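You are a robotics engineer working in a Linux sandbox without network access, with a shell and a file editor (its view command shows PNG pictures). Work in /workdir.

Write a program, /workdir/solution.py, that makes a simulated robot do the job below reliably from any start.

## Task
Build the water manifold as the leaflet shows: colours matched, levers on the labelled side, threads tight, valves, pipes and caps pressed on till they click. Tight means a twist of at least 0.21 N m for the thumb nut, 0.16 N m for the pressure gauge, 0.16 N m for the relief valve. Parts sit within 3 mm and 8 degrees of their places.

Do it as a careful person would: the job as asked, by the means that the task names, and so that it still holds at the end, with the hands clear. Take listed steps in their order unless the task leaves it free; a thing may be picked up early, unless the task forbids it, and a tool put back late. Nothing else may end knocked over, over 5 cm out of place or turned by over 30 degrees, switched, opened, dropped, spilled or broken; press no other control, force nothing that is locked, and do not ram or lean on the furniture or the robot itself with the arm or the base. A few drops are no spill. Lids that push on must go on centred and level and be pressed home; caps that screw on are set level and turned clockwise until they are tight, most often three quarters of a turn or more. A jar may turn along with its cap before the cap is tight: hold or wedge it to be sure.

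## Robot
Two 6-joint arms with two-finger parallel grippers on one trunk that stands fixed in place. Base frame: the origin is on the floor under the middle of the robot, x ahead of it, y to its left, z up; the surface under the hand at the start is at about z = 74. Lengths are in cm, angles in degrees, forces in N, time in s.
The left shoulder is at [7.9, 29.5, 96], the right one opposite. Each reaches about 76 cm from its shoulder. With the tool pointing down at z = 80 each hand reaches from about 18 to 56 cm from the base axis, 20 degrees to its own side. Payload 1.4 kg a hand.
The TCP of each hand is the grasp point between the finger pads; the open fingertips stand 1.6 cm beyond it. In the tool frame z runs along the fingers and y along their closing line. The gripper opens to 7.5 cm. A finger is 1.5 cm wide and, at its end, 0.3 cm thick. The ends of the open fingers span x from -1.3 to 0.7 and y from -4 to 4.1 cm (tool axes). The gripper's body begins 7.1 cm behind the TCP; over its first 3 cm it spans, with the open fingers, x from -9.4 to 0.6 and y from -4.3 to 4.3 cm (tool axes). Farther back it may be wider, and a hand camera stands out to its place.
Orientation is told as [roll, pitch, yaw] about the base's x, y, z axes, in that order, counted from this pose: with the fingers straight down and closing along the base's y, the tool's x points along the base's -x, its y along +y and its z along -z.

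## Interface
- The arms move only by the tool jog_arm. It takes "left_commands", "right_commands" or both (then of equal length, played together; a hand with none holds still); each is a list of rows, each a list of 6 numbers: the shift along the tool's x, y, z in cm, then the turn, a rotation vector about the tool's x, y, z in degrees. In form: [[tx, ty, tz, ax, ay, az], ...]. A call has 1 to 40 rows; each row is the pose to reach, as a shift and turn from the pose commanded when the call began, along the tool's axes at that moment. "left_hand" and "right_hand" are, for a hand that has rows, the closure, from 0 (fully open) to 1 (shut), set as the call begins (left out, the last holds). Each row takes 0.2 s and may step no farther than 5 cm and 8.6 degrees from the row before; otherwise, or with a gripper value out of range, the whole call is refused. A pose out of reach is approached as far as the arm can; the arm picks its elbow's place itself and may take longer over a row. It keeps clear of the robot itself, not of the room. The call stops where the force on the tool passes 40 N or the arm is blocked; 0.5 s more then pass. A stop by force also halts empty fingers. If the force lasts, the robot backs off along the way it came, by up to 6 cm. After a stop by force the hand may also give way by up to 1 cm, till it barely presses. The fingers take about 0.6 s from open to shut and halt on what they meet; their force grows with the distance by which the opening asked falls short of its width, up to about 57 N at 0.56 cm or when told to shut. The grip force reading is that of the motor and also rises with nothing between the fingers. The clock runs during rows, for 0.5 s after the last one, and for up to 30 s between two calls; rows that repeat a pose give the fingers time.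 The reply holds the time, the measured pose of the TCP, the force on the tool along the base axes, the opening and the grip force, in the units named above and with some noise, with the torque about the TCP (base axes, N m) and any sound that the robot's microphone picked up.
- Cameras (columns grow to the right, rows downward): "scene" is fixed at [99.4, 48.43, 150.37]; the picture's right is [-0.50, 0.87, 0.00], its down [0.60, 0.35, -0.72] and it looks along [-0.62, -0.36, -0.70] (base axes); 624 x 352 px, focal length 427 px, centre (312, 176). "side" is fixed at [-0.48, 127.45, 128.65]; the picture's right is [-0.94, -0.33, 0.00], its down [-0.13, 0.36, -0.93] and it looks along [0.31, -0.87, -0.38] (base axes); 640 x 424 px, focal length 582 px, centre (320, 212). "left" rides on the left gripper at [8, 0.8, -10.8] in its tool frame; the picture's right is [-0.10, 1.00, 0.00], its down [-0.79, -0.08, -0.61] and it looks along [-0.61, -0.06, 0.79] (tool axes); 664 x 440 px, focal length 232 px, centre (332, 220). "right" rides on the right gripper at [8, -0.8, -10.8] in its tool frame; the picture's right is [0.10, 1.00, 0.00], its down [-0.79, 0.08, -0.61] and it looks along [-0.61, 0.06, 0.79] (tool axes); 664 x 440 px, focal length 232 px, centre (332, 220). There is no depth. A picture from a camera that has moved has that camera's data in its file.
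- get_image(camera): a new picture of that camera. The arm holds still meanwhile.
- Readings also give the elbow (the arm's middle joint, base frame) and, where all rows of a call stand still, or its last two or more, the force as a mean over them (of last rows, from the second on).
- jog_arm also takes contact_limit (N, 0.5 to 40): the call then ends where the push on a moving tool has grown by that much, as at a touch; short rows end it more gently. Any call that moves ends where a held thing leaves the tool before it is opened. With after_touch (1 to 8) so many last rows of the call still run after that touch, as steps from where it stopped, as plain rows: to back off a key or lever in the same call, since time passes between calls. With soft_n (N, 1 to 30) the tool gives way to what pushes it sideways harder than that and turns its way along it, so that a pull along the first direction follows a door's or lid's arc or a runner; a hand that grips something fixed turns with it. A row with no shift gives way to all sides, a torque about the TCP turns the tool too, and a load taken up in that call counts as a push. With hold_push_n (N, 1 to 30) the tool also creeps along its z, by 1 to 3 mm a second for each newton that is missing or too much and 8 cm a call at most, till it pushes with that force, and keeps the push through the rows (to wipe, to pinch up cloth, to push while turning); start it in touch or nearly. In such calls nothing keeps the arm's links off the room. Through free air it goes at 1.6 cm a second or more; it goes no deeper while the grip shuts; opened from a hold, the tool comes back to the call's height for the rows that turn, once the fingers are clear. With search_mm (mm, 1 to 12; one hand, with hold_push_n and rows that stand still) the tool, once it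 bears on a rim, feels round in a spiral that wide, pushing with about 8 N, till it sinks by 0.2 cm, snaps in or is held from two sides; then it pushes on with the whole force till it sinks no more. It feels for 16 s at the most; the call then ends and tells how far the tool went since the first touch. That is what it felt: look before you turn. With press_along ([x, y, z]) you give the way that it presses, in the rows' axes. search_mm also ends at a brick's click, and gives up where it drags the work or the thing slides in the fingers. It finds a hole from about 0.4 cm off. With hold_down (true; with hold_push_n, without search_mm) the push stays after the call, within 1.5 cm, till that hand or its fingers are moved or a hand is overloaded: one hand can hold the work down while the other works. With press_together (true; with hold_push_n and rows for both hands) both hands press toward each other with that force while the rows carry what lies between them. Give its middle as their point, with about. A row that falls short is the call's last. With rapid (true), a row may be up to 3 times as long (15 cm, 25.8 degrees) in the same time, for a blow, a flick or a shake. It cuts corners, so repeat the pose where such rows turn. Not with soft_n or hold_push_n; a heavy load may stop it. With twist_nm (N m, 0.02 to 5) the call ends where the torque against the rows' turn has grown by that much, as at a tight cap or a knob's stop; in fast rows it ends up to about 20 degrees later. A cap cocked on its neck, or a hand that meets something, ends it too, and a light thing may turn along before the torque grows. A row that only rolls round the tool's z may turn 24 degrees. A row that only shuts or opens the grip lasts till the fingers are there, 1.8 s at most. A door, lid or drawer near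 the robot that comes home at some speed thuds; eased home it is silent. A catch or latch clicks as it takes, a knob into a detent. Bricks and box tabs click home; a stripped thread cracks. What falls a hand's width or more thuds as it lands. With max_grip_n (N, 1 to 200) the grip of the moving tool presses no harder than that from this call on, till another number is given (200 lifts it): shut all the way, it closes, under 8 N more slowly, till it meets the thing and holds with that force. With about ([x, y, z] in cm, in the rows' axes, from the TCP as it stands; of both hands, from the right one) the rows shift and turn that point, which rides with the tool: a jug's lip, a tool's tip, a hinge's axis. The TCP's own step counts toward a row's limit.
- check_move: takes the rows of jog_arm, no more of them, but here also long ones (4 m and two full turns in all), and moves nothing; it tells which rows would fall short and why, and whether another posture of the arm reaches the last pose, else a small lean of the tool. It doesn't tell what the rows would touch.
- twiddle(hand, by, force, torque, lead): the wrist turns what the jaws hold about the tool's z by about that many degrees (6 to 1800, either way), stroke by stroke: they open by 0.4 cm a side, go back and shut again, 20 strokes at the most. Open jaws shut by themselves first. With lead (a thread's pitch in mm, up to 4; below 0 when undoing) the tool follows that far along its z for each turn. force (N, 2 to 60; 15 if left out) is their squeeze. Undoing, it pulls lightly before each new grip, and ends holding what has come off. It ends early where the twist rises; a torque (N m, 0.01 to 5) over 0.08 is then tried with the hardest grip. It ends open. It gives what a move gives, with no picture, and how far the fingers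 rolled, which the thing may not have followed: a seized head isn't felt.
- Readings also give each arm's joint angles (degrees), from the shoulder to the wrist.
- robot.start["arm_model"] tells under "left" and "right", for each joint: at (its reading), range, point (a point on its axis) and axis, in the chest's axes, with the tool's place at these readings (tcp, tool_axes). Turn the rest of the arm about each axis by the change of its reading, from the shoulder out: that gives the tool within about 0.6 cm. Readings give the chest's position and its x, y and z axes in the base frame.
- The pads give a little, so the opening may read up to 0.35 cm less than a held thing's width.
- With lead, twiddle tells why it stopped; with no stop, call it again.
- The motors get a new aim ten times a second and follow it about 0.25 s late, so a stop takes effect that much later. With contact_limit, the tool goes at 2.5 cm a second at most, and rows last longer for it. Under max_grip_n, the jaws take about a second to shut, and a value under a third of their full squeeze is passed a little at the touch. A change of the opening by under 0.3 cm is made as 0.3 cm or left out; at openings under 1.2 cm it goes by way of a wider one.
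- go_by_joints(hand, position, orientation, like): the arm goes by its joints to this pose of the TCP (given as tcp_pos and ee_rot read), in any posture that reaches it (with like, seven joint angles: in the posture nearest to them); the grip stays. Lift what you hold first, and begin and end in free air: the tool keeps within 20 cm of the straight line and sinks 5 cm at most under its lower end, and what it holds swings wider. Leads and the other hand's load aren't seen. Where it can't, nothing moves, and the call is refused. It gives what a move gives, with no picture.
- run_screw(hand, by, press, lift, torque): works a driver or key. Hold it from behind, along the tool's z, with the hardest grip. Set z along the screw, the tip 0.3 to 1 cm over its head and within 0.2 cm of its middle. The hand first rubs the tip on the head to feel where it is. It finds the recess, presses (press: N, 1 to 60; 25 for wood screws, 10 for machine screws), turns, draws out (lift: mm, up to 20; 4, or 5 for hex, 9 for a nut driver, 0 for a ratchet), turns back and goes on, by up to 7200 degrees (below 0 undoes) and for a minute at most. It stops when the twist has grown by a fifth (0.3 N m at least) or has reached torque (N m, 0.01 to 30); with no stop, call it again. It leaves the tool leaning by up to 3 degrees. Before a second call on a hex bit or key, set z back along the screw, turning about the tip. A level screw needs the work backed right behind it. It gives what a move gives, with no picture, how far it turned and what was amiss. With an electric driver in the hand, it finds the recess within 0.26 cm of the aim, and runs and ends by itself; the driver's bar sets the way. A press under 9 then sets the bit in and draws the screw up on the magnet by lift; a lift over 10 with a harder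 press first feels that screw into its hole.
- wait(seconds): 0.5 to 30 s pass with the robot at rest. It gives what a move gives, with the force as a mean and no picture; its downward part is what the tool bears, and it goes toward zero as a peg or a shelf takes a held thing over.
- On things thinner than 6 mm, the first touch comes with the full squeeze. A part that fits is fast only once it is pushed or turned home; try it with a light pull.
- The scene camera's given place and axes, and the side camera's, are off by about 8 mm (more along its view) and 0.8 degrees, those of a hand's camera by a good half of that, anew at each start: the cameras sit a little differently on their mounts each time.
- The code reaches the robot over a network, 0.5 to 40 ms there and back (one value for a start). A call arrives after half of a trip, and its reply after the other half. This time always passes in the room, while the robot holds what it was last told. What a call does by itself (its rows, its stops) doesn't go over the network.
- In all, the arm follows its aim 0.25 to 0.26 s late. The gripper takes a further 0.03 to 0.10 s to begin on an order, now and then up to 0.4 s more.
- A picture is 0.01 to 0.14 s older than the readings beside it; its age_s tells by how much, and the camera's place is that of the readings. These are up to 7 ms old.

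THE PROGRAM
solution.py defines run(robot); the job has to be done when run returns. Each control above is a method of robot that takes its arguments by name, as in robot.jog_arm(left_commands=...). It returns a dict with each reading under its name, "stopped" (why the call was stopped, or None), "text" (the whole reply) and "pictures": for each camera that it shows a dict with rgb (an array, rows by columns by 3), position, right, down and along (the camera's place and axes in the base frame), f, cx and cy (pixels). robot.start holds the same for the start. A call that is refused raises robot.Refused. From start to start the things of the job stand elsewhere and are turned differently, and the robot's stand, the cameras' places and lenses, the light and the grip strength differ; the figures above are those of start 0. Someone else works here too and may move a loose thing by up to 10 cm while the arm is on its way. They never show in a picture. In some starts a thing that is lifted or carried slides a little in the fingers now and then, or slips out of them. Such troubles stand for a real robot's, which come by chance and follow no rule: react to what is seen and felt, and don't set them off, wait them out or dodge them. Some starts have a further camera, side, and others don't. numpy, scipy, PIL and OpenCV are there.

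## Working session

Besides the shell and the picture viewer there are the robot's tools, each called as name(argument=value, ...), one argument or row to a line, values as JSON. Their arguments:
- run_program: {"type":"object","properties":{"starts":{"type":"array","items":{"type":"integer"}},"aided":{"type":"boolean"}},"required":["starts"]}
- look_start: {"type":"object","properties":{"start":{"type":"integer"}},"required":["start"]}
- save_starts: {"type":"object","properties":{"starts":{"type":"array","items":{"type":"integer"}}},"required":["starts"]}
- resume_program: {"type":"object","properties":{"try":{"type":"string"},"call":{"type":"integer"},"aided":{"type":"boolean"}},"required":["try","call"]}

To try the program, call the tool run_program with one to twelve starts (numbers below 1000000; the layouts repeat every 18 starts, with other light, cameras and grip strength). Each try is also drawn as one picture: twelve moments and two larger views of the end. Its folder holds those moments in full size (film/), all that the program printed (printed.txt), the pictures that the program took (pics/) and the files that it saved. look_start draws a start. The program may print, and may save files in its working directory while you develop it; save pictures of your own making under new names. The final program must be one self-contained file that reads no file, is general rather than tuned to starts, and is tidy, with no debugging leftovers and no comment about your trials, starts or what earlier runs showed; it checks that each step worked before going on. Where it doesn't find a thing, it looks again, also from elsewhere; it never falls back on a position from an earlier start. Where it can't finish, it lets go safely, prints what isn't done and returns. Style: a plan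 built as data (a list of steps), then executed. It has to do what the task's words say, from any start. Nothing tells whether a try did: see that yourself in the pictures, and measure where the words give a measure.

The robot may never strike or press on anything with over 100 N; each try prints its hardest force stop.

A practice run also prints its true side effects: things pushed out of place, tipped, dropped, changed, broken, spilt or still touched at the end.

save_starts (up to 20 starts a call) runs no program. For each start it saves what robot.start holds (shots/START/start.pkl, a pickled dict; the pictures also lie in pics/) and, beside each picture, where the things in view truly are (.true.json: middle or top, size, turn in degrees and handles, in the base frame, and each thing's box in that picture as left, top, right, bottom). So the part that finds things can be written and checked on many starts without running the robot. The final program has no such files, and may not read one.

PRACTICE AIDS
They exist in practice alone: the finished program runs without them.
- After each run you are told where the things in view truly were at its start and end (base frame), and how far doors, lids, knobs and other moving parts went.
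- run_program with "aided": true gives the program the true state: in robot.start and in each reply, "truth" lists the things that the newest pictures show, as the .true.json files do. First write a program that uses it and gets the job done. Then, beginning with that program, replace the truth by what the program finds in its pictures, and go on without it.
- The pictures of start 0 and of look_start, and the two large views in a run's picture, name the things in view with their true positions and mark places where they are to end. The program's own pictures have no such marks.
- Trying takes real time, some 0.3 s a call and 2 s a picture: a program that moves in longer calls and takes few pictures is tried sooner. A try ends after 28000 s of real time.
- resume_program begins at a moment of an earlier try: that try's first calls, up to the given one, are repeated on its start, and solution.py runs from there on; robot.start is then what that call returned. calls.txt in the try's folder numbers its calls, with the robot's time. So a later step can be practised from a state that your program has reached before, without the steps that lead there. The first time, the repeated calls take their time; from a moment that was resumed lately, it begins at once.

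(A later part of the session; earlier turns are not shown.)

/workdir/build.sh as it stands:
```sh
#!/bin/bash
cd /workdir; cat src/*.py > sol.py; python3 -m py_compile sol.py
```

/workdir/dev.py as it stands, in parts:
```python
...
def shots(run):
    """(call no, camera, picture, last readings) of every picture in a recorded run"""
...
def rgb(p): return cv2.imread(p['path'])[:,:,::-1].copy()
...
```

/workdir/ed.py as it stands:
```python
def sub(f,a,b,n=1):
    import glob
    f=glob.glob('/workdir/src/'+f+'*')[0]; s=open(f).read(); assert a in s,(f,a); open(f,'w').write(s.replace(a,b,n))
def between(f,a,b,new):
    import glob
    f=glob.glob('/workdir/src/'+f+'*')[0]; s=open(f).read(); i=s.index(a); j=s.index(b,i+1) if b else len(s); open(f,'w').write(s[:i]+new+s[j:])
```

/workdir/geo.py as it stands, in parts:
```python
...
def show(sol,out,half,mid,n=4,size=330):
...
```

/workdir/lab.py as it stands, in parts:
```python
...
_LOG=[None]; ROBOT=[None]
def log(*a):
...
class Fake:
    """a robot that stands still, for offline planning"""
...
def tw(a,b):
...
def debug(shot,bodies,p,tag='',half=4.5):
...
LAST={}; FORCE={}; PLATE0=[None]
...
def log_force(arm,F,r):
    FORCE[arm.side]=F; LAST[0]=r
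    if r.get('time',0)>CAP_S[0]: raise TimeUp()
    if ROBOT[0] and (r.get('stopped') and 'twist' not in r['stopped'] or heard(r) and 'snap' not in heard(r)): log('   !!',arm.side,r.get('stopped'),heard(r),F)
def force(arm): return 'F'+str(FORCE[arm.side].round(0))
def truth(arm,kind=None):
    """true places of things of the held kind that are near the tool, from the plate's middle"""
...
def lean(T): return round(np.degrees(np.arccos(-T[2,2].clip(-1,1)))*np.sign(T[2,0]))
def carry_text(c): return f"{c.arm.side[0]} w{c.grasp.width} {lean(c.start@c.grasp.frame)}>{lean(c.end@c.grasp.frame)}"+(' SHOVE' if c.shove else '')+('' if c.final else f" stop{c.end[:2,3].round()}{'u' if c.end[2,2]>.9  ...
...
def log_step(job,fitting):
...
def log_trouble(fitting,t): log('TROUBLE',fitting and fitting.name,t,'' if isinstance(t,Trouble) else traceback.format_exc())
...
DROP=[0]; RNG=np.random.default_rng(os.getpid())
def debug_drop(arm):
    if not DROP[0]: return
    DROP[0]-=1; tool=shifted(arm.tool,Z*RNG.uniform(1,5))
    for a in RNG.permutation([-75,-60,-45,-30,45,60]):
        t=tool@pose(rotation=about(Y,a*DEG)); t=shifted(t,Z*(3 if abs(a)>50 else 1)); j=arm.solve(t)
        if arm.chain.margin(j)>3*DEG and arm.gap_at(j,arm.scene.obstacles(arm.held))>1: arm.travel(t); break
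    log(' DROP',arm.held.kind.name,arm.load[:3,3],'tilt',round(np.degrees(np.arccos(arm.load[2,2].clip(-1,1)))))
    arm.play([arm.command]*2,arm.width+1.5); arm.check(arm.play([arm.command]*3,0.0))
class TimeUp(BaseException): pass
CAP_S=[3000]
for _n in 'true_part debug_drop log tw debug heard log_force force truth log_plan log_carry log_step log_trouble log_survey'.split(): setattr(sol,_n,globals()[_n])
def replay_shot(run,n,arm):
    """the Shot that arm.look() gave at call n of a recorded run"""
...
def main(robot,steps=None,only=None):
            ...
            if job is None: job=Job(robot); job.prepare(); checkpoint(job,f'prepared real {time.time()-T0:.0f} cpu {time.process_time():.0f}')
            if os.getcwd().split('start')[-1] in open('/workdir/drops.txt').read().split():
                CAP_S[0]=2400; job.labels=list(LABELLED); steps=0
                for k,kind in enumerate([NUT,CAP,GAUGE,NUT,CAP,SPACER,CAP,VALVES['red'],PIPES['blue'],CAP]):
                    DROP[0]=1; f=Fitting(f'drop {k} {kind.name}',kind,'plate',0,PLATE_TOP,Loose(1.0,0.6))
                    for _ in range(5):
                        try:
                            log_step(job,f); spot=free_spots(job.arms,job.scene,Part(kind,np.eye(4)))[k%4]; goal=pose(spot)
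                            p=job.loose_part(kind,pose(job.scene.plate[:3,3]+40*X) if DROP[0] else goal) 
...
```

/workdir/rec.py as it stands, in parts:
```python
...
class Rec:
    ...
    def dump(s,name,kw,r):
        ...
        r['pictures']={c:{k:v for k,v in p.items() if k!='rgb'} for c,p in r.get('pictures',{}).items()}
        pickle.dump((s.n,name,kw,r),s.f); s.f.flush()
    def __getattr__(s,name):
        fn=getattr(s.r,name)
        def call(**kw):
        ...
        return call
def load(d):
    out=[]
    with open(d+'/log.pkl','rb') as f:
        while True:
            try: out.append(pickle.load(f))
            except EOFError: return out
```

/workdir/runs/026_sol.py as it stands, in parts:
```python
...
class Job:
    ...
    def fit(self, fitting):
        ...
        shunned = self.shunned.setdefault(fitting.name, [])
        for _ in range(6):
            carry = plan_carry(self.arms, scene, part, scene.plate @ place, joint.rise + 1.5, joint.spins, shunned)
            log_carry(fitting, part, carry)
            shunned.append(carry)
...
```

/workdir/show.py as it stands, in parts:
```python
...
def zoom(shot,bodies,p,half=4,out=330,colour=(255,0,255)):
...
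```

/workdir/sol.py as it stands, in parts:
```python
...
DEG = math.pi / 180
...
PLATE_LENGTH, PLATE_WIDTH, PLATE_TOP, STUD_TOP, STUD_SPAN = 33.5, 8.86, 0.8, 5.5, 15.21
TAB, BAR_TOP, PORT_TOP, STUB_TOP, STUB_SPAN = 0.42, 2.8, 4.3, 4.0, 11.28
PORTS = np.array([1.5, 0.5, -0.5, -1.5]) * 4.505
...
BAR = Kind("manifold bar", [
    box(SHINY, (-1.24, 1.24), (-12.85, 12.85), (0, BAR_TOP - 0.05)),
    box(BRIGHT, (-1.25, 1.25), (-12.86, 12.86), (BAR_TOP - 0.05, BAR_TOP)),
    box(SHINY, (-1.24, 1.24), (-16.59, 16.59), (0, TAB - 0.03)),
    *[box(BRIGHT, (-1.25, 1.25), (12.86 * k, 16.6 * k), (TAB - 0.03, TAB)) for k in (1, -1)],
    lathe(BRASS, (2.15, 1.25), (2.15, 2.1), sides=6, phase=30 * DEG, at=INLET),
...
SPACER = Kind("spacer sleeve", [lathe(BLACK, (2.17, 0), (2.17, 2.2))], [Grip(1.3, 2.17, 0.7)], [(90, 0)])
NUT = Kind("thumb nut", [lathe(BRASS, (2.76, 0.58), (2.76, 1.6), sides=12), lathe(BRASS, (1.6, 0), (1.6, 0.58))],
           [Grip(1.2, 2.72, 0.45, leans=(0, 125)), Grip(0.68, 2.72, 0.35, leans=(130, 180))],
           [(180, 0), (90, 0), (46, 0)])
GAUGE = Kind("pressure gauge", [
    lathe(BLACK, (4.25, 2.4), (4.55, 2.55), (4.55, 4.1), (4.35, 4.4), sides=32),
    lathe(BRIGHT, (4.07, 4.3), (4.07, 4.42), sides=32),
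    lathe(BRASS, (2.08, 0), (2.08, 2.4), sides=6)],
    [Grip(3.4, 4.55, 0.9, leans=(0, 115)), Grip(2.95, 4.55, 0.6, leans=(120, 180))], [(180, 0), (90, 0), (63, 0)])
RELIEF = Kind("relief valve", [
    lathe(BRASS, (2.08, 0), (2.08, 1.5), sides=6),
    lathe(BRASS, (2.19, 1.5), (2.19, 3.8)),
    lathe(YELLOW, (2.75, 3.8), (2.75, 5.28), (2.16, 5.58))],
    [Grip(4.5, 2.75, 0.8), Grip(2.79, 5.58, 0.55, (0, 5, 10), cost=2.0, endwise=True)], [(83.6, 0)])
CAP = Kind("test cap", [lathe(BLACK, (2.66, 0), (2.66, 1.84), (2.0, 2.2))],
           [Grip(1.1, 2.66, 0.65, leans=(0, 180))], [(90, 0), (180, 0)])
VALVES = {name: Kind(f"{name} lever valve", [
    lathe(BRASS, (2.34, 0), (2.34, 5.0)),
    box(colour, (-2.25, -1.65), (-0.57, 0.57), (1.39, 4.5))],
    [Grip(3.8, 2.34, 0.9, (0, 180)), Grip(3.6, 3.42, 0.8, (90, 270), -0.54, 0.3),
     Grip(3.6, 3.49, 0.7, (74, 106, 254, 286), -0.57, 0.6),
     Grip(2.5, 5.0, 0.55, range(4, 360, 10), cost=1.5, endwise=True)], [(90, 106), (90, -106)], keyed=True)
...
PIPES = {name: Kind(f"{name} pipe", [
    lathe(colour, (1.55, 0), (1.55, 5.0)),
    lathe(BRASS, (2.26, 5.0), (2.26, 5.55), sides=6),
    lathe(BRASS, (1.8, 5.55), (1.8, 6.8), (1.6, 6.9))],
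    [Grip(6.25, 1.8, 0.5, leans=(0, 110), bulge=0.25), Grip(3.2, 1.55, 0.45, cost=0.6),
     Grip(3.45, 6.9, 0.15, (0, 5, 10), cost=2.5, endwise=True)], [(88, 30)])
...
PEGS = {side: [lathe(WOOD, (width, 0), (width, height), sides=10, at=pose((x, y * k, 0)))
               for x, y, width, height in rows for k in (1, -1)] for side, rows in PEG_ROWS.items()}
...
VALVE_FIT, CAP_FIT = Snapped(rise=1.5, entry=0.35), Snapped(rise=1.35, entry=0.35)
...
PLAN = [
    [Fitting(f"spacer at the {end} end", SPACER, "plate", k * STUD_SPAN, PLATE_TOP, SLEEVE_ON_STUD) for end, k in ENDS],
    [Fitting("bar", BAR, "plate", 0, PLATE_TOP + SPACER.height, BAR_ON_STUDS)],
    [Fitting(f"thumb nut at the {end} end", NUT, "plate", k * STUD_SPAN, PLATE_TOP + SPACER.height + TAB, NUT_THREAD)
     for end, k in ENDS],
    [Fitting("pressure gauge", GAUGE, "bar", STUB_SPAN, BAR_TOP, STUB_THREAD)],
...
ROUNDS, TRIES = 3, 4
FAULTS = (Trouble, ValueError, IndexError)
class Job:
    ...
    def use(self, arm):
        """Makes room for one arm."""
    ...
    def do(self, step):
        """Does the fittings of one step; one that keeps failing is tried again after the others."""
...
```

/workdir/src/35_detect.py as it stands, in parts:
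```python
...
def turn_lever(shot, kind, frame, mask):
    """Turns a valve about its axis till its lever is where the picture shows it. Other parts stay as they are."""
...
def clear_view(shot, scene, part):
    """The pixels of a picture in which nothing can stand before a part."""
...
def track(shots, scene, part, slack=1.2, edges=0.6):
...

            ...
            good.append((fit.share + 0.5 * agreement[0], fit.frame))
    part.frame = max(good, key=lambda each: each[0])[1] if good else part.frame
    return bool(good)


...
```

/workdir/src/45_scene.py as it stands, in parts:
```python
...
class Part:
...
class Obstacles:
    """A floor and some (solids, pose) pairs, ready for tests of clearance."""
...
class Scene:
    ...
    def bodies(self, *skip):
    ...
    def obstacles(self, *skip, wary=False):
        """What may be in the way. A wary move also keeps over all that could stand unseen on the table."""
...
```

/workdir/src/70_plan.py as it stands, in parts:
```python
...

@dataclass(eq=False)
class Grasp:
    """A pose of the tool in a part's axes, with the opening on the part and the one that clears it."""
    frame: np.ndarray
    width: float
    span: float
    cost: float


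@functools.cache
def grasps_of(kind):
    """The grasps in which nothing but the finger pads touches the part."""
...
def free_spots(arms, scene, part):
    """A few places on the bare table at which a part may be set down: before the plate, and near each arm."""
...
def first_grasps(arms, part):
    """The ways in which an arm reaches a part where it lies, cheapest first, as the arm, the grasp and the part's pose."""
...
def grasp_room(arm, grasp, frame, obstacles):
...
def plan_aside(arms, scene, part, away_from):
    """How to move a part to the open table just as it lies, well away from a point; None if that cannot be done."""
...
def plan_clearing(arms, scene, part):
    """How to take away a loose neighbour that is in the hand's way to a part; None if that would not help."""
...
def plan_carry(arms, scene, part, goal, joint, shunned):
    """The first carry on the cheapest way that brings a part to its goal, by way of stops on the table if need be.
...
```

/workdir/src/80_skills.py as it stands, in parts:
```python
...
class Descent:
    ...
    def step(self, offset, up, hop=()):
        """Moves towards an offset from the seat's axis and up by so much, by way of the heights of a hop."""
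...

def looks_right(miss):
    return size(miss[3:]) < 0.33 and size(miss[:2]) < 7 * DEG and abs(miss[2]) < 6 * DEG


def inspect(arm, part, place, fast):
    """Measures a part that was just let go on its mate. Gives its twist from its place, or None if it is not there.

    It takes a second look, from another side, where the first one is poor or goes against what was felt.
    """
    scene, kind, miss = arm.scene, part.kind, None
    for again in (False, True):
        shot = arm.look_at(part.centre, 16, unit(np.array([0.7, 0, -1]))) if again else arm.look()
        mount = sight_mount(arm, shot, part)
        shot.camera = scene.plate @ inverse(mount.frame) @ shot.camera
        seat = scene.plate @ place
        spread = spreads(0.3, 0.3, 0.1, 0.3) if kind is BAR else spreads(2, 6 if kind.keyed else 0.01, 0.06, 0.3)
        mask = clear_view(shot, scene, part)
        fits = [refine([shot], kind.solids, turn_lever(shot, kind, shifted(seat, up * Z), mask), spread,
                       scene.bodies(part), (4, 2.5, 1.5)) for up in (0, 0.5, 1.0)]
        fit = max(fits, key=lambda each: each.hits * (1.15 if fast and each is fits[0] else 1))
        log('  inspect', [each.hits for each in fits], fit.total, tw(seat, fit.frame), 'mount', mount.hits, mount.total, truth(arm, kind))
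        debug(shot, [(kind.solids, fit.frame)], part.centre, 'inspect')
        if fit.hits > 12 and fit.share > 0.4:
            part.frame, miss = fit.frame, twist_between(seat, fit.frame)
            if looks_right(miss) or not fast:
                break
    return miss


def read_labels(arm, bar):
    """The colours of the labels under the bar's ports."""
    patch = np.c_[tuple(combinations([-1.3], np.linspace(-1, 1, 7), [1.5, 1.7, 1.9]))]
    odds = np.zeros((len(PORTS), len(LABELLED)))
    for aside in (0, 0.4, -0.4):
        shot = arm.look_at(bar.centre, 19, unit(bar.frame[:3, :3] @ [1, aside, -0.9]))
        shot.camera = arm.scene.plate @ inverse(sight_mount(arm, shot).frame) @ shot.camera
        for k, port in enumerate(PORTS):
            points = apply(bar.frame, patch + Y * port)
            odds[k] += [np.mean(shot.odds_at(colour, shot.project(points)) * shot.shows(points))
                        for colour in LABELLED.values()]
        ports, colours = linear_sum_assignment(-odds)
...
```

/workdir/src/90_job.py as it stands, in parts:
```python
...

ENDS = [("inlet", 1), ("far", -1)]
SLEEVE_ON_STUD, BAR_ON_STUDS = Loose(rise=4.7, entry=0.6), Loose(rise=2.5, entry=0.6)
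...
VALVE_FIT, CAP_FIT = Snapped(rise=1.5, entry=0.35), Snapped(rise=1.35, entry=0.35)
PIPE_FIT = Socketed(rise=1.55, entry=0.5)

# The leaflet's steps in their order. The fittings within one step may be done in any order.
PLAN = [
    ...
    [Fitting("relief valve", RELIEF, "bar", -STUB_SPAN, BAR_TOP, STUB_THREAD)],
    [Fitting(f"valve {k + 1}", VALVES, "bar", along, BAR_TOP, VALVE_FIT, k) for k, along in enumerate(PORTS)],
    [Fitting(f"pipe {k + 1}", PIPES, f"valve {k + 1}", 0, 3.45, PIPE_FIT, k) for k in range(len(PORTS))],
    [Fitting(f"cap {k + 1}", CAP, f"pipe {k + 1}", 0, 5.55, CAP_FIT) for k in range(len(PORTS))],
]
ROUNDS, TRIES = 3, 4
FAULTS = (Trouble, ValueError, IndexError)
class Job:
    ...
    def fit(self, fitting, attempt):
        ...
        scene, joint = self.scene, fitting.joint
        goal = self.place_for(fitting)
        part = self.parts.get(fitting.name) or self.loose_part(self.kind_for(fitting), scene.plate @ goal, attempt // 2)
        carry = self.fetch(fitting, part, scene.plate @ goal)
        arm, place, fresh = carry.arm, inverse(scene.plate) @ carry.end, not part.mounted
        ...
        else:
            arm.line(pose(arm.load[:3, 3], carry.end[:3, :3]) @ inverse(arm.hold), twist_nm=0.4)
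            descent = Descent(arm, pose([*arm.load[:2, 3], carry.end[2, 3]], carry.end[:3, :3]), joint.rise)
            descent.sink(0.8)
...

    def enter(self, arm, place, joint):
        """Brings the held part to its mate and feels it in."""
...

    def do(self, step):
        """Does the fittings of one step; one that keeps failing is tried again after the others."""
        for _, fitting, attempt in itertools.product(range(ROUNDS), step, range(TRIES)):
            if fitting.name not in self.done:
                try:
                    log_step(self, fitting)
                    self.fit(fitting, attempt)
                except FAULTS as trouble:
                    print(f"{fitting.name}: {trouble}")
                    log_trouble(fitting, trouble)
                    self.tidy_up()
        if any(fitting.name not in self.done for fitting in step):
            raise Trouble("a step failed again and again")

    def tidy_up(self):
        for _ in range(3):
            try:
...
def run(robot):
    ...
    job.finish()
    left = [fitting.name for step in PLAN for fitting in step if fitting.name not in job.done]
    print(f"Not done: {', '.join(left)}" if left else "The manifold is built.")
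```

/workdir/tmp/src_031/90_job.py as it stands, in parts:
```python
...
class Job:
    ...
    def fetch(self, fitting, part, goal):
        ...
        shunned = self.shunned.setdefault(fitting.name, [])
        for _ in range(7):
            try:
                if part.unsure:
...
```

```bash
cd /workdir && ./py - <<'E'
from ed import *
sub('35','''    part.frame = max(good, key=lambda each: each[0])[1] if good else part.frame
    return bool(good)
''','''    if good:
        frame = max(good, key=lambda each: each[0])[1]
        part.frame = pose(frame[:3, 3], (part.frame if part.mounted else frame)[:3, :3])
    return bool(good)
''')
between('80','def looks_right(miss):','def read_labels(','''def looks_right(miss):
    return size(miss[3:]) < 0.33 and size(miss[:2]) < 7 * DEG


def sight_seated(arm, shot, part, place, spin, rises):
    """Fits a part on its mate to a picture, once from each of some heights over its place. Spin is in degrees."""
    scene, kind = arm.scene, part.kind
    shot.camera = scene.plate @ inverse(sight_mount(arm, shot, part).frame) @ shot.camera
    seat = scene.plate @ place
    seat = turn_lever(shot, kind, seat, clear_view(shot, scene, part)) if spin > 5 else seat
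    spread = spreads(0.3, 0.3, 0.1, 0.3) if kind is BAR else spreads(2, spin, 0.06, 0.3)
    return [refine([shot], kind.solids, shifted(seat, up * Z), spread, scene.bodies(part), (4, 2.5, 1.5)) for up in rises]


def inspect(arm, part, place, fast):
    """Measures a part that was just let go on its mate. Gives its twist from its place, or None if it is not there.

    It takes a second look, from another side, where the first one is poor or goes against what was felt.
    """
    miss = None
    for again in (False, True):
        shot = arm.look_at(part.centre, 16, unit(np.array([0.7, 0, -1]))) if again else arm.look()
        fits = sight_seated(arm, shot, part, place, 0.01, (0, 0.5, 1.0))
        fit = max(fits, key=lambda each: each.hits * (1.15 if fast and each is fits[0] else 1))
        log('  inspect', [each.hits for each in fits], fit.total, tw(arm.scene.plate @ place, fit.frame), truth(arm, part.kind))
        debug(shot, [(part.kind.solids, fit.frame)], part.centre, 'inspect')
        if fit.hits > 12 and fit.share > 0.4:
            part.frame, miss = fit.frame, twist_between(arm.scene.plate @ place, fit.frame)
            if looks_right(miss) or not fast:
                break
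    return miss


def lever_turn(arm, valve, place):
    """By how much a valve is turned from its place, seen from the lever's side; from three places if it seems to be."""
    turns = []
    for aside in (0, -0.35, 0.35):
        shot = arm.look_at(valve.centre, 17, unit(arm.scene.plate[:3, :3] @ [0.9, aside, -1]))
        fit = sight_seated(arm, shot, valve, place, 6, [0])[0]
        log('  lever', fit.hits, fit.total, tw(arm.scene.plate @ place, fit.frame), 'from', shot.origin - valve.centre, true_yaw(valve.kind))
        debug(shot, [(valve.kind.solids, fit.frame)], valve.centre, 'lever')
        if fit.hits > 25 and fit.share > 0.4:
            turns.append(twist_between(arm.scene.plate @ place, fit.frame)[2])
            if abs(turns[0]) < 3 * DEG:
                break
    if not turns:
        raise Trouble(f"the lever of the {valve.kind.name} is not to be seen")
    return np.median(turns)


''')
sub('90','''ENDS = [(''','''@dataclass(eq=False)
class LeverCheck:
    """A look at a fitted valve's lever, which is set right if it is off by more than the tolerance."""
    name: str
    valve: Fitting
    tolerance: float


ENDS = [(''')
sub('90','''PIPE_FIT = Socketed(rise=1.55, entry=0.5)
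''','''PIPE_FIT = Socketed(rise=1.55, entry=0.5)
VALVE_STEP = [Fitting(f"valve {k + 1}", VALVES, "bar", along, BAR_TOP, VALVE_FIT, k) for k, along in enumerate(PORTS)]
''')
sub('90','''    [Fitting(f"valve {k + 1}", VALVES, "bar", along, BAR_TOP, VALVE_FIT, k) for k, along in enumerate(PORTS)],
''','''    VALVE_STEP,
    [LeverCheck(f"lever check at {valve.name}", valve, 4 * DEG) for valve in VALVE_STEP],
''')
sub('90','''for k in range(len(PORTS))],
]
ROUNDS''','''for k in range(len(PORTS))],
    [LeverCheck(f"last lever check at {valve.name}", valve, 6.5 * DEG) for valve in VALVE_STEP],
]
ROUNDS''')
sub('90','# The leaflet\'s steps in their order. The fittings within one step','# The leaflet\'s steps in their order. The tasks within one step')
sub('90','''            arm.line(pose(arm.load[:3, 3], carry.end[:3, :3]) @ inverse(arm.hold), twist_nm=0.4)
''','''            squared = pose(arm.load[:3, 3], carry.end[:3, :3]) @ inverse(arm.hold)
            if not arm.line(squared, twist_nm=0.6)["stopped"] and part.kind.keyed:
                arm.settle(squared, 0.3, 0.3, 4)
            log('  squared', tw(squared, arm.tool), arm.moment, truth(arm))
''')
sub('90','''    def enter(self''','''    def check_lever(self, check, attempt):
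        """Measures a valve's lever, and takes the valve again to turn it if it is off."""
        valve, place = self.parts[check.valve.name], self.place_for(check.valve)
        turn = lever_turn(self.use(self.nearer_arm(valve.centre)), valve, place)
        valve.frame = pose(valve.frame[:3, 3], about(Z, heading(self.scene.plate @ place) + turn))
        if abs(turn) > min(check.tolerance + attempt * DEG, 7 * DEG):
            self.fast.add(check.valve.name)
            self.fit(check.valve, attempt)
            raise Trouble(f"the {valve.kind.name} had to be turned by {turn / DEG:.0f} degrees")
        self.done.add(check.name)

    def enter(self''')
between('90','''    def do(self, step):''','''    def tidy_up''','''    def do(self, step):
        """Does the tasks of one step; one that keeps failing is tried again after the others."""
        building = isinstance(step[0], Fitting)
        for _, task, attempt in itertools.product(range(ROUNDS if building else 1), step, range(TRIES)):
            if task.name not in self.done:
                try:
                    log_step(self, task)
                    (self.fit if building else self.check_lever)(task, attempt)
                except FAULTS as trouble:
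                    print(f"{task.name}: {trouble}")
                    log_trouble(task, trouble)
                    self.tidy_up()
        if building and any(task.name not in self.done for task in step):
            raise Trouble("a step failed again and again")

''')
sub('90','''    left = [fitting.name for step in PLAN for fitting in step if fitting.name not in job.done]''','''    left = [task.name for step in PLAN for task in step if task.name not in job.done]''')
sub('90','''        goal = self.place_for(fitting)
        part = self''','''        goal = self.place_for(fitting)
        debug_twist(self, fitting, goal)
        part = self''')
E
python3 - <<'E'
s=open('/workdir/lab.py').read()
s=s.replace('''class TimeUp(''','''def true_yaw(kind):
    T=LAST[0].get('truth') or []; p=[t for t in T if 'plate' in t['name']]; c=[t for t in T if t['name']==kind.name]
    return f"TRUE {(c[0]['yaw']-p[0]['yaw']+180)%360-180:.1f} (plate {p[0]['yaw']})" if p and c else ''
YAWS={}
def watch_yaws(r):
    for t in r.get('truth') or []:
        if 'lever' in t['name'] and 79.7<t['foot_top_z'][0]<80.1:
            if abs(YAWS.get(t['name'],999)-t['yaw'])>2: log('   YAW',t['name'],t['yaw']); YAWS[t['name']]=t['yaw']
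def debug_examine(shots,found,part):
    import show,cv2
    if ROBOT[0] is None: return
    im=np.hstack([show.zoom(sh,[f.body for f in found],part.centre,4.5,200) for sh in shots]); cv2.imwrite(f'z_{ROBOT[0].n:04d}.png',np.pad(im,((0,100),(0,0),(0,0)))[:,:,::-1])
def mode():
    m=dict(l.split() for l in open('/workdir/drops.txt') if l.strip()); return m.get(os.getcwd().split('start')[-1],'')
def debug_twist(job,fitting,goal):
    if ROBOT[0] and mode()=='twist' and fitting.name.startswith('valve') and fitting.name not in job.parts:
        goal[:]=goal@pose(rotation=about(Z,[12,-9,0,20][fitting.port]*DEG))
class TimeUp(''')
s=s.replace("FORCE[arm.side]=F; LAST[0]=r\n","FORCE[arm.side]=F; LAST[0]=r\n    if ROBOT[0]: watch_yaws(r)\n")
s=s.replace("'true_part debug_drop","'true_yaw debug_examine debug_twist true_part debug_drop")
s=s.replace("CAP_S=[3000]","CAP_S=[3600]")
a=s.index("def debug_drop(arm):"); b=s.index("def true_yaw")
s=s[:a]+'''def debug_drop(arm):
    if not DROP[0]: return
    DROP[0]-=1; tool=shifted(arm.tool,[*RNG.uniform(-2,2,2),RNG.uniform(0,2)]); sc=arm.scene
    things=[apply(f,s.centre) for k,f in sc.trays.items() for s in PEGS[k]]+[apply(f,p) for f in sc.trays.values() for p in [(13.8,0,0),(0,12.3,0),(0,-12.3,0),(5,12.3,0),(-5,-12.3,0),(-5,12.3,0),(5,-12.3,0)]]
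    things=sorted(things,key=lambda p:size(p-arm.load[:3,3])+RNG.uniform(0,8))
    for p,a in itertools.product(things,RNG.permutation([-45,-30,-15,0,30])):
        t=tool@pose(rotation=about(Y,a*DEG)); c=apply(t@arm.hold,arm.held.kind.middle); low=apply(t@arm.hold,arm.held.kind.corners)[:,2].min()
        t=shifted(t,[*(p-c)[:2]+RNG.uniform(-1,1,2),77.5-low]); j=arm.solve(t)
        if arm.chain.margin(j)>3*DEG and arm.gap_at(j,sc.obstacles(arm.held),arm.width+1.5)>1: arm.travel(t); break
    log(' DROP',arm.held.kind.name,arm.load[:3,3],'tilt',round(np.degrees(np.arccos(arm.load[2,2].clip(-1,1)))))
    arm.play([arm.command]*2,arm.width+1.5); arm.shift(3*Z); arm.check(arm.play([arm.command]*3,0.0))
'''+s[b:]
s=s.replace("if os.getcwd().split('start')[-1] in open('/workdir/drops.txt').read().split():","if mode()=='drop':")
s=s.replace("enumerate([NUT,CAP,GAUGE,NUT,CAP,SPACER,CAP,VALVES['red'],PIPES['blue'],CAP])","enumerate([VALVES['blue'],PIPES['red'],RELIEF,VALVES['red'],NUT,PIPES['blue'],VALVES['white'],CAP,GAUGE,VALVES['green'],PIPES['white'],SPACER,CAP,NUT])")
s=s.replace("for _ in range(5):\n                        try:\n                            log_step(job,f); spot=free_spots(job.arms,job.scene,Part(kind,np.eye(4)))[k%4]; goal=pose(spot)",
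 "for _ in range(6):\n                        try:\n                            log_step(job,f); spot=apply(job.scene.plate,((k%2)*4.6-2.3,(k//2-3)*4.2,PLATE_TOP)); goal=pose(spot)")
open('/workdir/lab.py','w').write(s)
s=open('/workdir/rec.py').read()
s=s.replace("        pickle.dump((s.n,name,kw,r),s.f); s.f.flush()\n","        pickle.dump((s.n,name,kw,r),s.f); s.f.flush()\n        if s.f.tell()>25e6: s.k=getattr_k(s)+1; s.f=open(f'log{s.k}.pkl','wb')\n")
s=s.replace("s.n=0\n","s.n=0; s.k=0\n").replace("getattr_k(s)","s.k")
a=s.index('def load')
s=s[:a]+'''def load(d):
    import glob
    out=[]
    for name in sorted(glob.glob(d+'/log*.pkl')):
        with open(name,'rb') as f:
            while True:
                try: out.append(pickle.load(f))
                except EOFError: break
    return out
'''
open('/workdir/rec.py','w').write(s)
E
sed -n '/^def main/,/^class Replay/p' lab.py; ./build.sh; cat tmp/smoke.py
```

```text
def main(robot,steps=None,only=None):
    """like sol.run, but resumable"""
    robot,job=begin(robot)
    try:
        try:
            if job is None: job=Job(robot); job.prepare(); checkpoint(job,f'prepared real {time.time()-T0:.0f} cpu {time.process_time():.0f}')
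            if mode()=='drop':
                CAP_S[0]=2400; job.labels=list(LABELLED); steps=0
                for k,kind in enumerate([VALVES['blue'],PIPES['red'],RELIEF,VALVES['red'],NUT,PIPES['blue'],VALVES['white'],CAP,GAUGE,VALVES['green'],PIPES['white'],SPACER,CAP,NUT]):
                    DROP[0]=1; f=Fitting(f'drop {k} {kind.name}',kind,'plate',0,PLATE_TOP,Loose(1.0,0.6))
                    for _ in range(6):
                        try:
                            log_step(job,f); spot=apply(job.scene.plate,((k%2)*4.6-2.3,(k//2-3)*4.2,PLATE_TOP)); goal=pose(spot)
                            p=job.loose_part(kind,pose(job.scene.plate[:3,3]+40*X) if DROP[0] else goal) 
                            if not DROP[0]: p=min([q for q in job.scene.parts if q.kind is kind],key=lambda q:q.frame[2,2]-2*q.unsure)
                            c=job.fetch(f,p,goal); set_down(c.arm,c.end); c.arm.look(); log(' PUT',true_part(p)); break
                        except FAULTS as t: log_trouble(f,t); job.tidy_up()
            for step in PLAN[:steps]: job.do([f for f in step if only is None or f.name in only])
        except Trouble as t: log('GIVING UP',t)
        job.finish(); checkpoint(job,f'END real {time.time()-T0:.0f} cpu {time.process_time():.0f} sim {LAST[0]["time"]} rss {rss()} done {len(job.done)}')
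    except TimeUp: log('TIME UP')
    except Exception: log('CRASH',traceback.format_exc())
class Replay:
import sys; sys.path.insert(0,'/workdir/tmp')
from p4 import *
import dev,rec
lab._LOG[0]=open('/workdir/tmp/smoke.txt','w')
run='runs/026_start36'; job=first(run); sc=job.scene
PIC={c:dict(p,rgb=dev.rgb(p)) for m,c,p,l in dev.shots(run) if m in range(20,70)}
class Stub:
    class Refused(Exception): pass
    n=0; t=0
    def __init__(s): s.T={a.side:a.told.copy() for a in job.arms}; s.C=dict(s.T); s.w={'left':7.5,'right':7.5}; s.grip=2; s.floor=None; s.strokes=0; s.m=0
    def reply(s,stopped=None,text=''):
        r={'stopped':stopped,'text':text,'time':s.t}; s.n+=1
        for a in job.arms:
            T=s.T[a.side]; j=a.chain.backward(T)/DEG
            r.update({a.side+'_tcp_pos':T[:3,3],a.side+'_ee_rot':Rotation.from_matrix(T[:3,:3]@TOOL_DOWN.T).as_euler('xyz',degrees=True),a.side+'_joint angles':np.r_[j[:2],0,j[2:]],a.side+'_width':s.w[a.side],a.side+'_moment':[0,0,s.m],a.side+'_ft_force':[0,0,0]})
        return r
    def wait(s,seconds): s.t+=seconds; return s.reply()
    def get_image(s,camera):
        a=[a for a in job.arms if a.side==camera][0]; C=s.T[camera]@a.told_lens
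        return {'pictures':{camera:dict(PIC[camera],position=C[:3,3],right=C[:3,0],down=C[:3,1],along=C[:3,2])}}
    def jog_arm(s,**k):
        side='left' if 'left_commands' in k else 'right'; rows=np.array(k[side+'_commands']); prev=np.eye(4); assert np.isfinite(rows).all() and 0<len(rows)<=40
        for r in rows:
            P=pose(r[:3],turn(r[3:]*DEG)); d=twist_between(prev,P); prev=P
            if size(d[3:])>5 or size(d[:3])>8.6*DEG: print('REFUSE',d); traceback.print_stack(limit=5)
        s.C[side]=s.C[side]@P; s.T[side]=s.C[side].copy(); s.t+=.2*len(rows)+.5; stopped=None; text=''
        if side+'_hand' in k: s.w[side]=max(7.5*(1-k[side+'_hand']),s.grip if k[side+'_hand']==1 else 0)
        a=[a for a in job.arms if a.side==side][0]
        if s.floor is not None and a.held:
            z=(a.tool_at(a.chain.backward(s.T[side]))@a.hold)[2,3]
            if z<s.floor: s.T[side][2,3]+=s.floor-z; text='heard: snap' if s.floor-z>3 else ''
        if k.get('twist_nm',1)<.35 and len(rows)>3:
            s.strokes+=1
            if s.strokes%4==0: stopped='torque'; s.m=.6; s.C[side]=s.T[side].copy()
            else: s.m=.05
        return s.reply(stopped,text)
R=Stub(); lab.ROBOT[0]=None
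for a in job.arms: a.robot=R; a.command=a.told
real={k:getattr(sol,k) for k in 'track second_thought sight_held sight_mount inspect read_labels take_hold let_go'.split()}
def both(name,fake):
    def f(*a,**k):
        keep=[(p,p.kind,p.frame) for p in sc.parts]; holds=[(x,x.hold) for x in job.arms]
        try: r=real[name](*a,**k)
        except Trouble: r=None
        for p,kk,fr in keep: p.kind,p.frame=kk,fr
        for x,h in holds: x.hold=h
        return fake(r,*a)
    setattr(sol,name,f)
both('track',lambda *a:True); both('second_thought',lambda *a:False); both('sight_held',lambda *a:None); both('inspect',lambda *a:np.zeros(6)); both('read_labels',lambda *a:list(LABELLED))
def fm(r,*a): r.frame=sc.plate; r.hits=r.total=200; return r
both('sight_mount',fm)
def th(arm,part,grasp): R.grip=grasp.width; real['take_hold'](arm,part,grasp)
sol.take_hold=th
def lg(arm): real['let_go'](arm); R.floor=None
sol.let_go=lg
D0=Descent.__init__
def D1(s,arm,seat,rise): D0(s,arm,seat,rise); R.floor=seat[2,3]
Descent.__init__=D1
job.fast=set(); job.shunned={}
for p in sc.parts:
    if p.kind in VALVES.values() and p.frame[2,2]<.5 and p.frame[2,0]<0:
        r=p.kind.rests[1 if p.frame[2,1]>0 else 2]; Q=about(Z,math.atan2(p.frame[1,2],p.frame[0,2])-math.atan2(r[1,2],r[0,2]))@r[:3,:3]
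        p.frame=pose(p.centre-Q@p.kind.middle,Q)
for step in PLAN:
    job.do(step); print(step[0].name,R.n,round(R.t))
job.finish(); print(len(job.done))
```

```bash
cd /workdir && python3 - <<'E'
s=open('lab.py').read()
s=s.replace("DROP[0]=1; f=Fitting","DROP[0]=2; f=Fitting").replace("for _ in range(6):\n                        try:","for _ in range(7):\n                        try:")
s=s.replace("""p=job.loose_part(kind,pose(job.scene.plate[:3,3]+40*X) if DROP[0] else goal) 
                            if not DROP[0]: p=min(""","""p=job.loose_part(kind,pose(job.scene.plate[:3,3]+40*X) if DROP[0]==2 else goal) 
                            if DROP[0]<2: p=min(""")
s=s.replace("K=[VALVES","K=[VALVES")
s=s.replace("for k,kind in enumerate([VALVES['blue'],PIPES['red'],RELIEF,VALVES['red'],NUT,PIPES['blue'],VALVES['white'],CAP,GAUGE,VALVES['green'],PIPES['white'],SPACER,CAP,NUT]):",
"K=[VALVES['blue'],PIPES['red'],RELIEF,VALVES['red'],NUT,PIPES['blue'],VALVES['white'],CAP,GAUGE,VALVES['green'],PIPES['white'],SPACER,CAP,NUT]\n                for k,kind in enumerate(np.roll(K,-3*int(os.getcwd()[-1]))):")
open('lab.py','w').write(s)
s=open('tmp/smoke.py').read()
s=s.replace("run='runs/026_start36'","run='runs/031_start78'").replace("PIC={c:dict(p,rgb=dev.rgb(p)) for m,c,p,l in dev.shots(run) if m in range(20,70)}","PIC=Fake(6).start['pictures']")
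s=s.replace("inspect read_labels take_hold","inspect lever_turn read_labels take_hold").replace("both('read_labels'","TURNS=itertools.cycle([9*DEG,0,0]); both('lever_turn',lambda *a:next(TURNS)); both('read_labels'")
open('tmp/smoke.py','w').write(s)
E
time ./py tmp/smoke.py 2>&1 | tail -40; grep "carry\|TROUBLE" tmp/smoke.txt | cut -c1-130 | sed -n 5,60p
```

```text
spacer at the inlet end 65 74
bar 95 103
thumb nut at the inlet end 175 215
pressure gauge 214 293
relief valve 297 432
valve 4: the green lever valve had to be pushed into the open first
valve 4: no green lever valve is to be seen
valve 4: no green lever valve is to be seen
valve 4: no green lever valve is to be seen
valve 4: no green lever valve is to be seen
valve 4: no green lever valve is to be seen
valve 4: no green lever valve is to be seen
valve 4: no green lever valve is to be seen
valve 4: no green lever valve is to be seen
valve 4: no green lever valve is to be seen
valve 4: no green lever valve is to be seen
valve 4: no green lever valve is to be seen
Traceback (most recent call last):
  File "/workdir/tmp/smoke.py", line 65, in <module>
    job.do(step); print(step[0].name,R.n,round(R.t))
    ~~~~~~^^^^^^
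  File "/workdir/sol.py", line 2738, in do
    raise Trouble("a step failed again and again")
sol.Trouble: a step failed again and again
[0]  carry thumb nut [32.27 63.88 74.89] 1.0 l w2.72 -15>-15
[0]  carry pressure gauge [ 27.56 -11.88  76.8 ] 1.0 l w4.55 -15>-15
[0]  carry relief valve [ 45.8  -24.97  75.7 ] 0.11 r w5.58 8>8 stop[32. -3.]
[0]  carry relief valve [30.94 -0.13 75.3 ] 0.11 l w2.75 -39>45 stop[34. 24.]u
[0]  carry relief valve [34.21 23.83 76.79] 1.0 l w2.75 -20>-20
[0]  carry blue lever valve [47.77 44.5  77.02] 1.0 l w2.34 -5>-5
[0]  carry red lever valve [43.75 56.98 75.69] -0.0 l w3.49 -40>50 stop[30. 15.]u
[0]  carry red lever valve [29.61 14.88 76.5 ] 1.0 l w2.34 -5>-5
[0]  carry white lever valve [48.07 38.78 77.02] 1.0 l w2.34 -10>-10
[0]  carry green lever valve [56.23 46.82 75.18] 0.0 l w3.49 -30>-30 SHOVE stop[60. 48.]
[0] TROUBLE valve 4 the green lever valve had to be pushed into the open first 
[0] TROUBLE valve 4 no green lever valve is to be seen 
[0] TROUBLE valve 4 no green lever valve is to be seen 
[0] TROUBLE valve 4 no green lever valve is to be seen 
[0] TROUBLE valve 4 no green lever valve is to be seen 
[0] TROUBLE valve 4 no green lever valve is to be seen 
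[0] TROUBLE valve 4 no green lever valve is to be seen 
[0] TROUBLE valve 4 no green lever valve is to be seen 
[0] TROUBLE valve 4 no green lever valve is to be seen 
[0] TROUBLE valve 4 no green lever valve is to be seen 
[0] TROUBLE valve 4 no green lever valve is to be seen 
[0] TROUBLE valve 4 no green lever valve is to be seen 
real	2m21.520s
user	2m21.061s
sys	0m0.715s
```

```bash
cd /workdir && cat > tmp/q1.py <<'E'
import sys; sys.path.insert(0,'tmp')
from p4 import *
import time
lab._LOG[0]=sys.stdout
n,job=load('runs/031_start78/ck_592.pkl'); sc=job.scene
p=[p for p in sc.parts if p.kind is RELIEF][0]; why(job,p)
f=PLAN[4][0]; goal=sc.plate@job.place_for(f)
t=time.time(); c=plan_carry(job.arms,sc,p,goal,f.joint,[]); print(c.part.kind.name,carry_text(c),time.time()-t)
t=time.time(); c=plan_clearing(job.arms,sc,p); print(c and (c.part.kind.name,carry_text(c)),time.time()-t)
p=[p for p in sc.parts if p.kind is VALVES['green']][0]; why(job,p); print(p.centre, sc.trays[1][:3,3])
f=VALVE_STEP[3]; job.labels=list(LABELLED); goal=sc.plate@job.place_for(f)
t=time.time(); c=plan_carry(job.arms,sc,p,goal,f.joint,[]); print(c.part.kind.name,carry_text(c),time.time()-t)
print({k.name:len(grasps_of(k)) for k in STOCK})
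# turning valves with everything on
for s in (77,79,81,82,84,89,87):
    run=f'runs/031_start{s}'; n,job=load(max(glob.glob(run+'/ck_*.pkl'),key=lambda f:int(f.split('_')[-1][:-4]))); sc=job.scene; out=[]
    for f in VALVE_STEP:
        try: out.append(carry_text(plan_carry(job.arms,sc,job.parts[f.name],sc.plate@job.place_for(f),f.joint,[])))
        except Trouble as t: out.append('-')
    print(s,sc.plate[:2,3],out)
E
./py tmp/q1.py 2>&1 | cut -c1-330
```

```text
relief valve rel [  0.97 -39.26   1.7 ] zrow [ 0.   -0.99  0.11] rests [array([0., 0., 1.]), array([-0.99,  0.  ,  0.11])]
   {('right', 2.75, ('tray-1', 'pegs-1', 'green pipe')): 1, ('right', 2.75, ('pegs-1', 'green pipe')): 12, ('right', 2.19, ('pegs-1',)): 3, ('right', 2.19, ('pegs-1', 'green pipe')): 1, ('right', 5.58, ('green pipe',)): 12, ('right', 5.58, ('tray-1', 'green pipe')): 5, ('right', 5.58, ('tray-1', 'green pipe', 'white pipe')): 1, 
[0]   plan failed: start [0 0] goal [134 103] stops 152 checked 111
relief valve r w2.19 -21>-21 SHOVE stop[ 41. -24.] 2.428119421005249
None 0.4922957420349121
green lever valve rel [10.77 32.23  1.02] zrow [ 0.28 -0.96  0.  ] rests [array([0., 0., 1.]), array([0.28, 0.96, 0.  ]), array([ 0.28, -0.96,  0.  ])]
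   {('left', 3.49, ('tray1', 'manifold bar')): 1, ('left', 3.49, ('tray1',)): 6, ('left', 5.0, ('tray1',)): 2}
[56.23 46.82 75.02] [40.1  47.21 74.  ]
[0]   plan failed: start [0 0] goal [111  56] stops 432 checked 24
green lever valve l w3.49 -30>-30 SHOVE stop[60. 48.] 3.0721960067749023
{'manifold bar': 20, 'spacer sleeve': 57, 'thumb nut': 72, 'pressure gauge': 72, 'relief valve': 79, 'test cap': 72, 'blue lever valve': 638, 'red lever valve': 638, 'white lever valve': 638, 'green lever valve': 638, 'blue pipe': 81, 'red pipe': 81, 'white pipe': 81, 'green pipe': 81}
Traceback (most recent call last):
  File "/workdir/tmp/q1.py", line 18, in <module>
    try: out.append(carry_text(plan_carry(job.arms,sc,job.parts[f.name],sc.plate@job.place_for(f),f.joint,[])))
                                                      ~~~~~~~~~^^^^^^^^
KeyError: 'valve 1'
```

```bash
cd /workdir && cat > tmp/q2.py <<'E'
import sys; sys.path.insert(0,'tmp')
from p4 import *
lab._LOG[0]=sys.stdout
n,job=load('runs/031_start78/ck_592.pkl'); scene=sc=job.scene; arms=job.arms
part=[p for p in sc.parts if p.kind is RELIEF][0]
loose = [other for other in scene.parts if not other.mounted and other is not part]
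fixed, near = scene.obstacles(part, *loose), [other for other in loose if size(other.centre - part.centre) < 14]
roomy = [option for option in first_grasps(arms, part) if grasp_room(*option, fixed) > 0.1]
print(len(roomy),[[(o.kind.name,round(grasp_room(*option, Obstacles([o.body], 0.0)),2)) for o in near if grasp_room(*option, Obstacles([o.body], 0.0)) < 0.5] for option in roomy[:6]])
g=[p for p in sc.parts if p.kind is PIPES['green']][0]; print(g.centre,free_spots(arms,sc,g)); F=first_grasps(arms,g); print(len(F),[round(grasp_room(*o,sc.obstacles(g)),2) for o in F[:30]])
print(plan_aside(arms,sc,g,part.centre))
E
./py tmp/q2.py 2>&1 | cut -c1-600
```

```text
16 [[('green pipe', -1.0)], [('green pipe', np.float64(-0.1))], [('green pipe', -1.0)], [('green pipe', np.float64(-0.07))], [('green pipe', -1.0)], [('green pipe', np.float64(-0.09))]]
[ 47.53 -20.87  77.88] [array([34.11, 14.83, 74.  ]), array([34.21, 23.83, 74.  ]), array([34.01,  5.83, 74.  ]), array([29.61, 14.88, 74.  ]), array([29.54,  8.88, 74.  ]), array([34.26, 28.33, 74.  ]), array([30.96,  1.37, 74.  ]), array([ 36.67, -24.2 ,  74.4 ])]
321 [1.0, 1.0, 1.0, 1.0, 1.0, 1.0, 1.0, 1.0, 1.0, 1.0, 1.0, 1.0, 1.0, 1.0, 1.0, 1.0, 1.0, 1.0, 1.0, 1.0, 1.0, 1.0, 1.0, 1.0, 1.0, 1.0, 1.0, 1.0, 1.0, 1.0]
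Carry(part=Part(kind=Kind(name='green pipe', solids=[<sol.Solid object at 0x7f71956aedd0>, <sol.Solid object at 0x7f71956aeed0>, <sol.Solid object at 0x7f71956af050>], grips=[Grip(height=6.25, width=1.8, depth=0.5, turns=(0,), offset=0.0, cost=0.0, leans=(0, 110), endwise=False, bulge=0.25), Grip(height=3.2, width=1.55, depth=0.45, turns=(0,), offset=0.0, cost=0.6, leans=(0, 140), endwise=False, bulge=0.06), Grip(height=3.45, width=6.9, depth=0.15, turns=(0, 5, 10), offset=0.0, cost=2.5, leans=(0, 140), endwise=True, bulge=0.06)], rests=[array([[ 1.,  0.,  0., -0.],
       [ 0.,  1.,  0., -0.],
       [ 0.,  0.,  1., -0.],
       [ 0.,  0.,  0.,  1.]]), array([[ 0.03, -0.02,  1.  , -3.45],
       [ 0.5 ,  0.87,  0.  ,  0.  ],
       [-0.87,  0.5 ,  0.03,  0.8 ],
       [ 0.  ,  0.  ,  0.  ,  1.  ]])], keyed=False), frame=array([[  1.  ,   0.  ,  -0.  ,  47.53],
       [  0.  ,   1.  ,   0.  , -20.88],
       [  0.  ,  -0.  ,   1.  ,  74.43],
       [  0.  ,   0.  ,   0.  ,   1.  ]]), mounted=False, clicked=False, unsure=False, edges=1.0), arm=<sol.Arm object at 0x7f71aac72850>, grasp=Grasp(frame=array([[-0.98,  0.  ,  0.17, -0.44],
       [ 0.  ,  1.  ,  0.  ,  0.  ],
       [-0.17,  0.  , -0.98,  7.31],
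       [ 0.  ,  0.  ,  0.  ,  1.  ]]), width=1.8, span=np.float64(2.2599999999999225), cost=0.0), start=array([[  0.97,  -0.26,  -0.  ,  47.53],
       [  0.26,   0.97,   0.  , -20.88],
       [  0.  ,  -0.  ,   1.  ,  74.43],
       [  0.  ,   0.  ,   0.  ,   1.  ]]), end=array([[  0.97,  -0.26,  -0.  ,  36.68],
       [  0.26,   0.97,   0.  , -24.2 ],
       [  0.  ,  -0.  ,   1.  ,  74.4 ],
       [  0.  ,   0.  ,   0.  ,   1.  ]]), final=False, shove=False)
```

```bash
cd /workdir && cat >> tmp/q2.py <<'E'
for o in roomy: print(o[1].width,lean(o[2]@o[1].frame),round((o[2]@o[1].frame)[2,1],2),round(grasp_room(*o,sc.obstacles(part)),2),[x.kind.name for x in near if grasp_room(*o, Obstacles([x.body], 0.0)) < 0.5])
E
./py tmp/q2.py 2>&1 | tail -16 | cut -c1-200
```

```text
5.58 -6 0.11 -1.0 ['green pipe']
5.58 8 0.11 -0.1 ['green pipe']
5.58 -8 0.11 -1.0 ['green pipe']
5.58 12 0.11 -0.07 ['green pipe']
5.58 -12 0.11 -1.0 ['green pipe']
5.58 16 0.11 -0.09 ['green pipe']
5.58 -16 0.11 -1.0 ['green pipe']
5.58 -21 0.11 -1.0 ['green pipe']
5.58 21 0.11 -0.1 ['green pipe']
5.58 26 0.11 -0.1 ['green pipe']
5.58 16 -0.11 -1.0 ['green pipe']
5.58 12 -0.11 -1.0 ['green pipe']
2.19 -26 -0.26 0.43 []
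2.19 -30 -0.26 0.54 []
2.19 -35 -0.26 0.64 []
2.19 -39 -0.26 0.62 []
```

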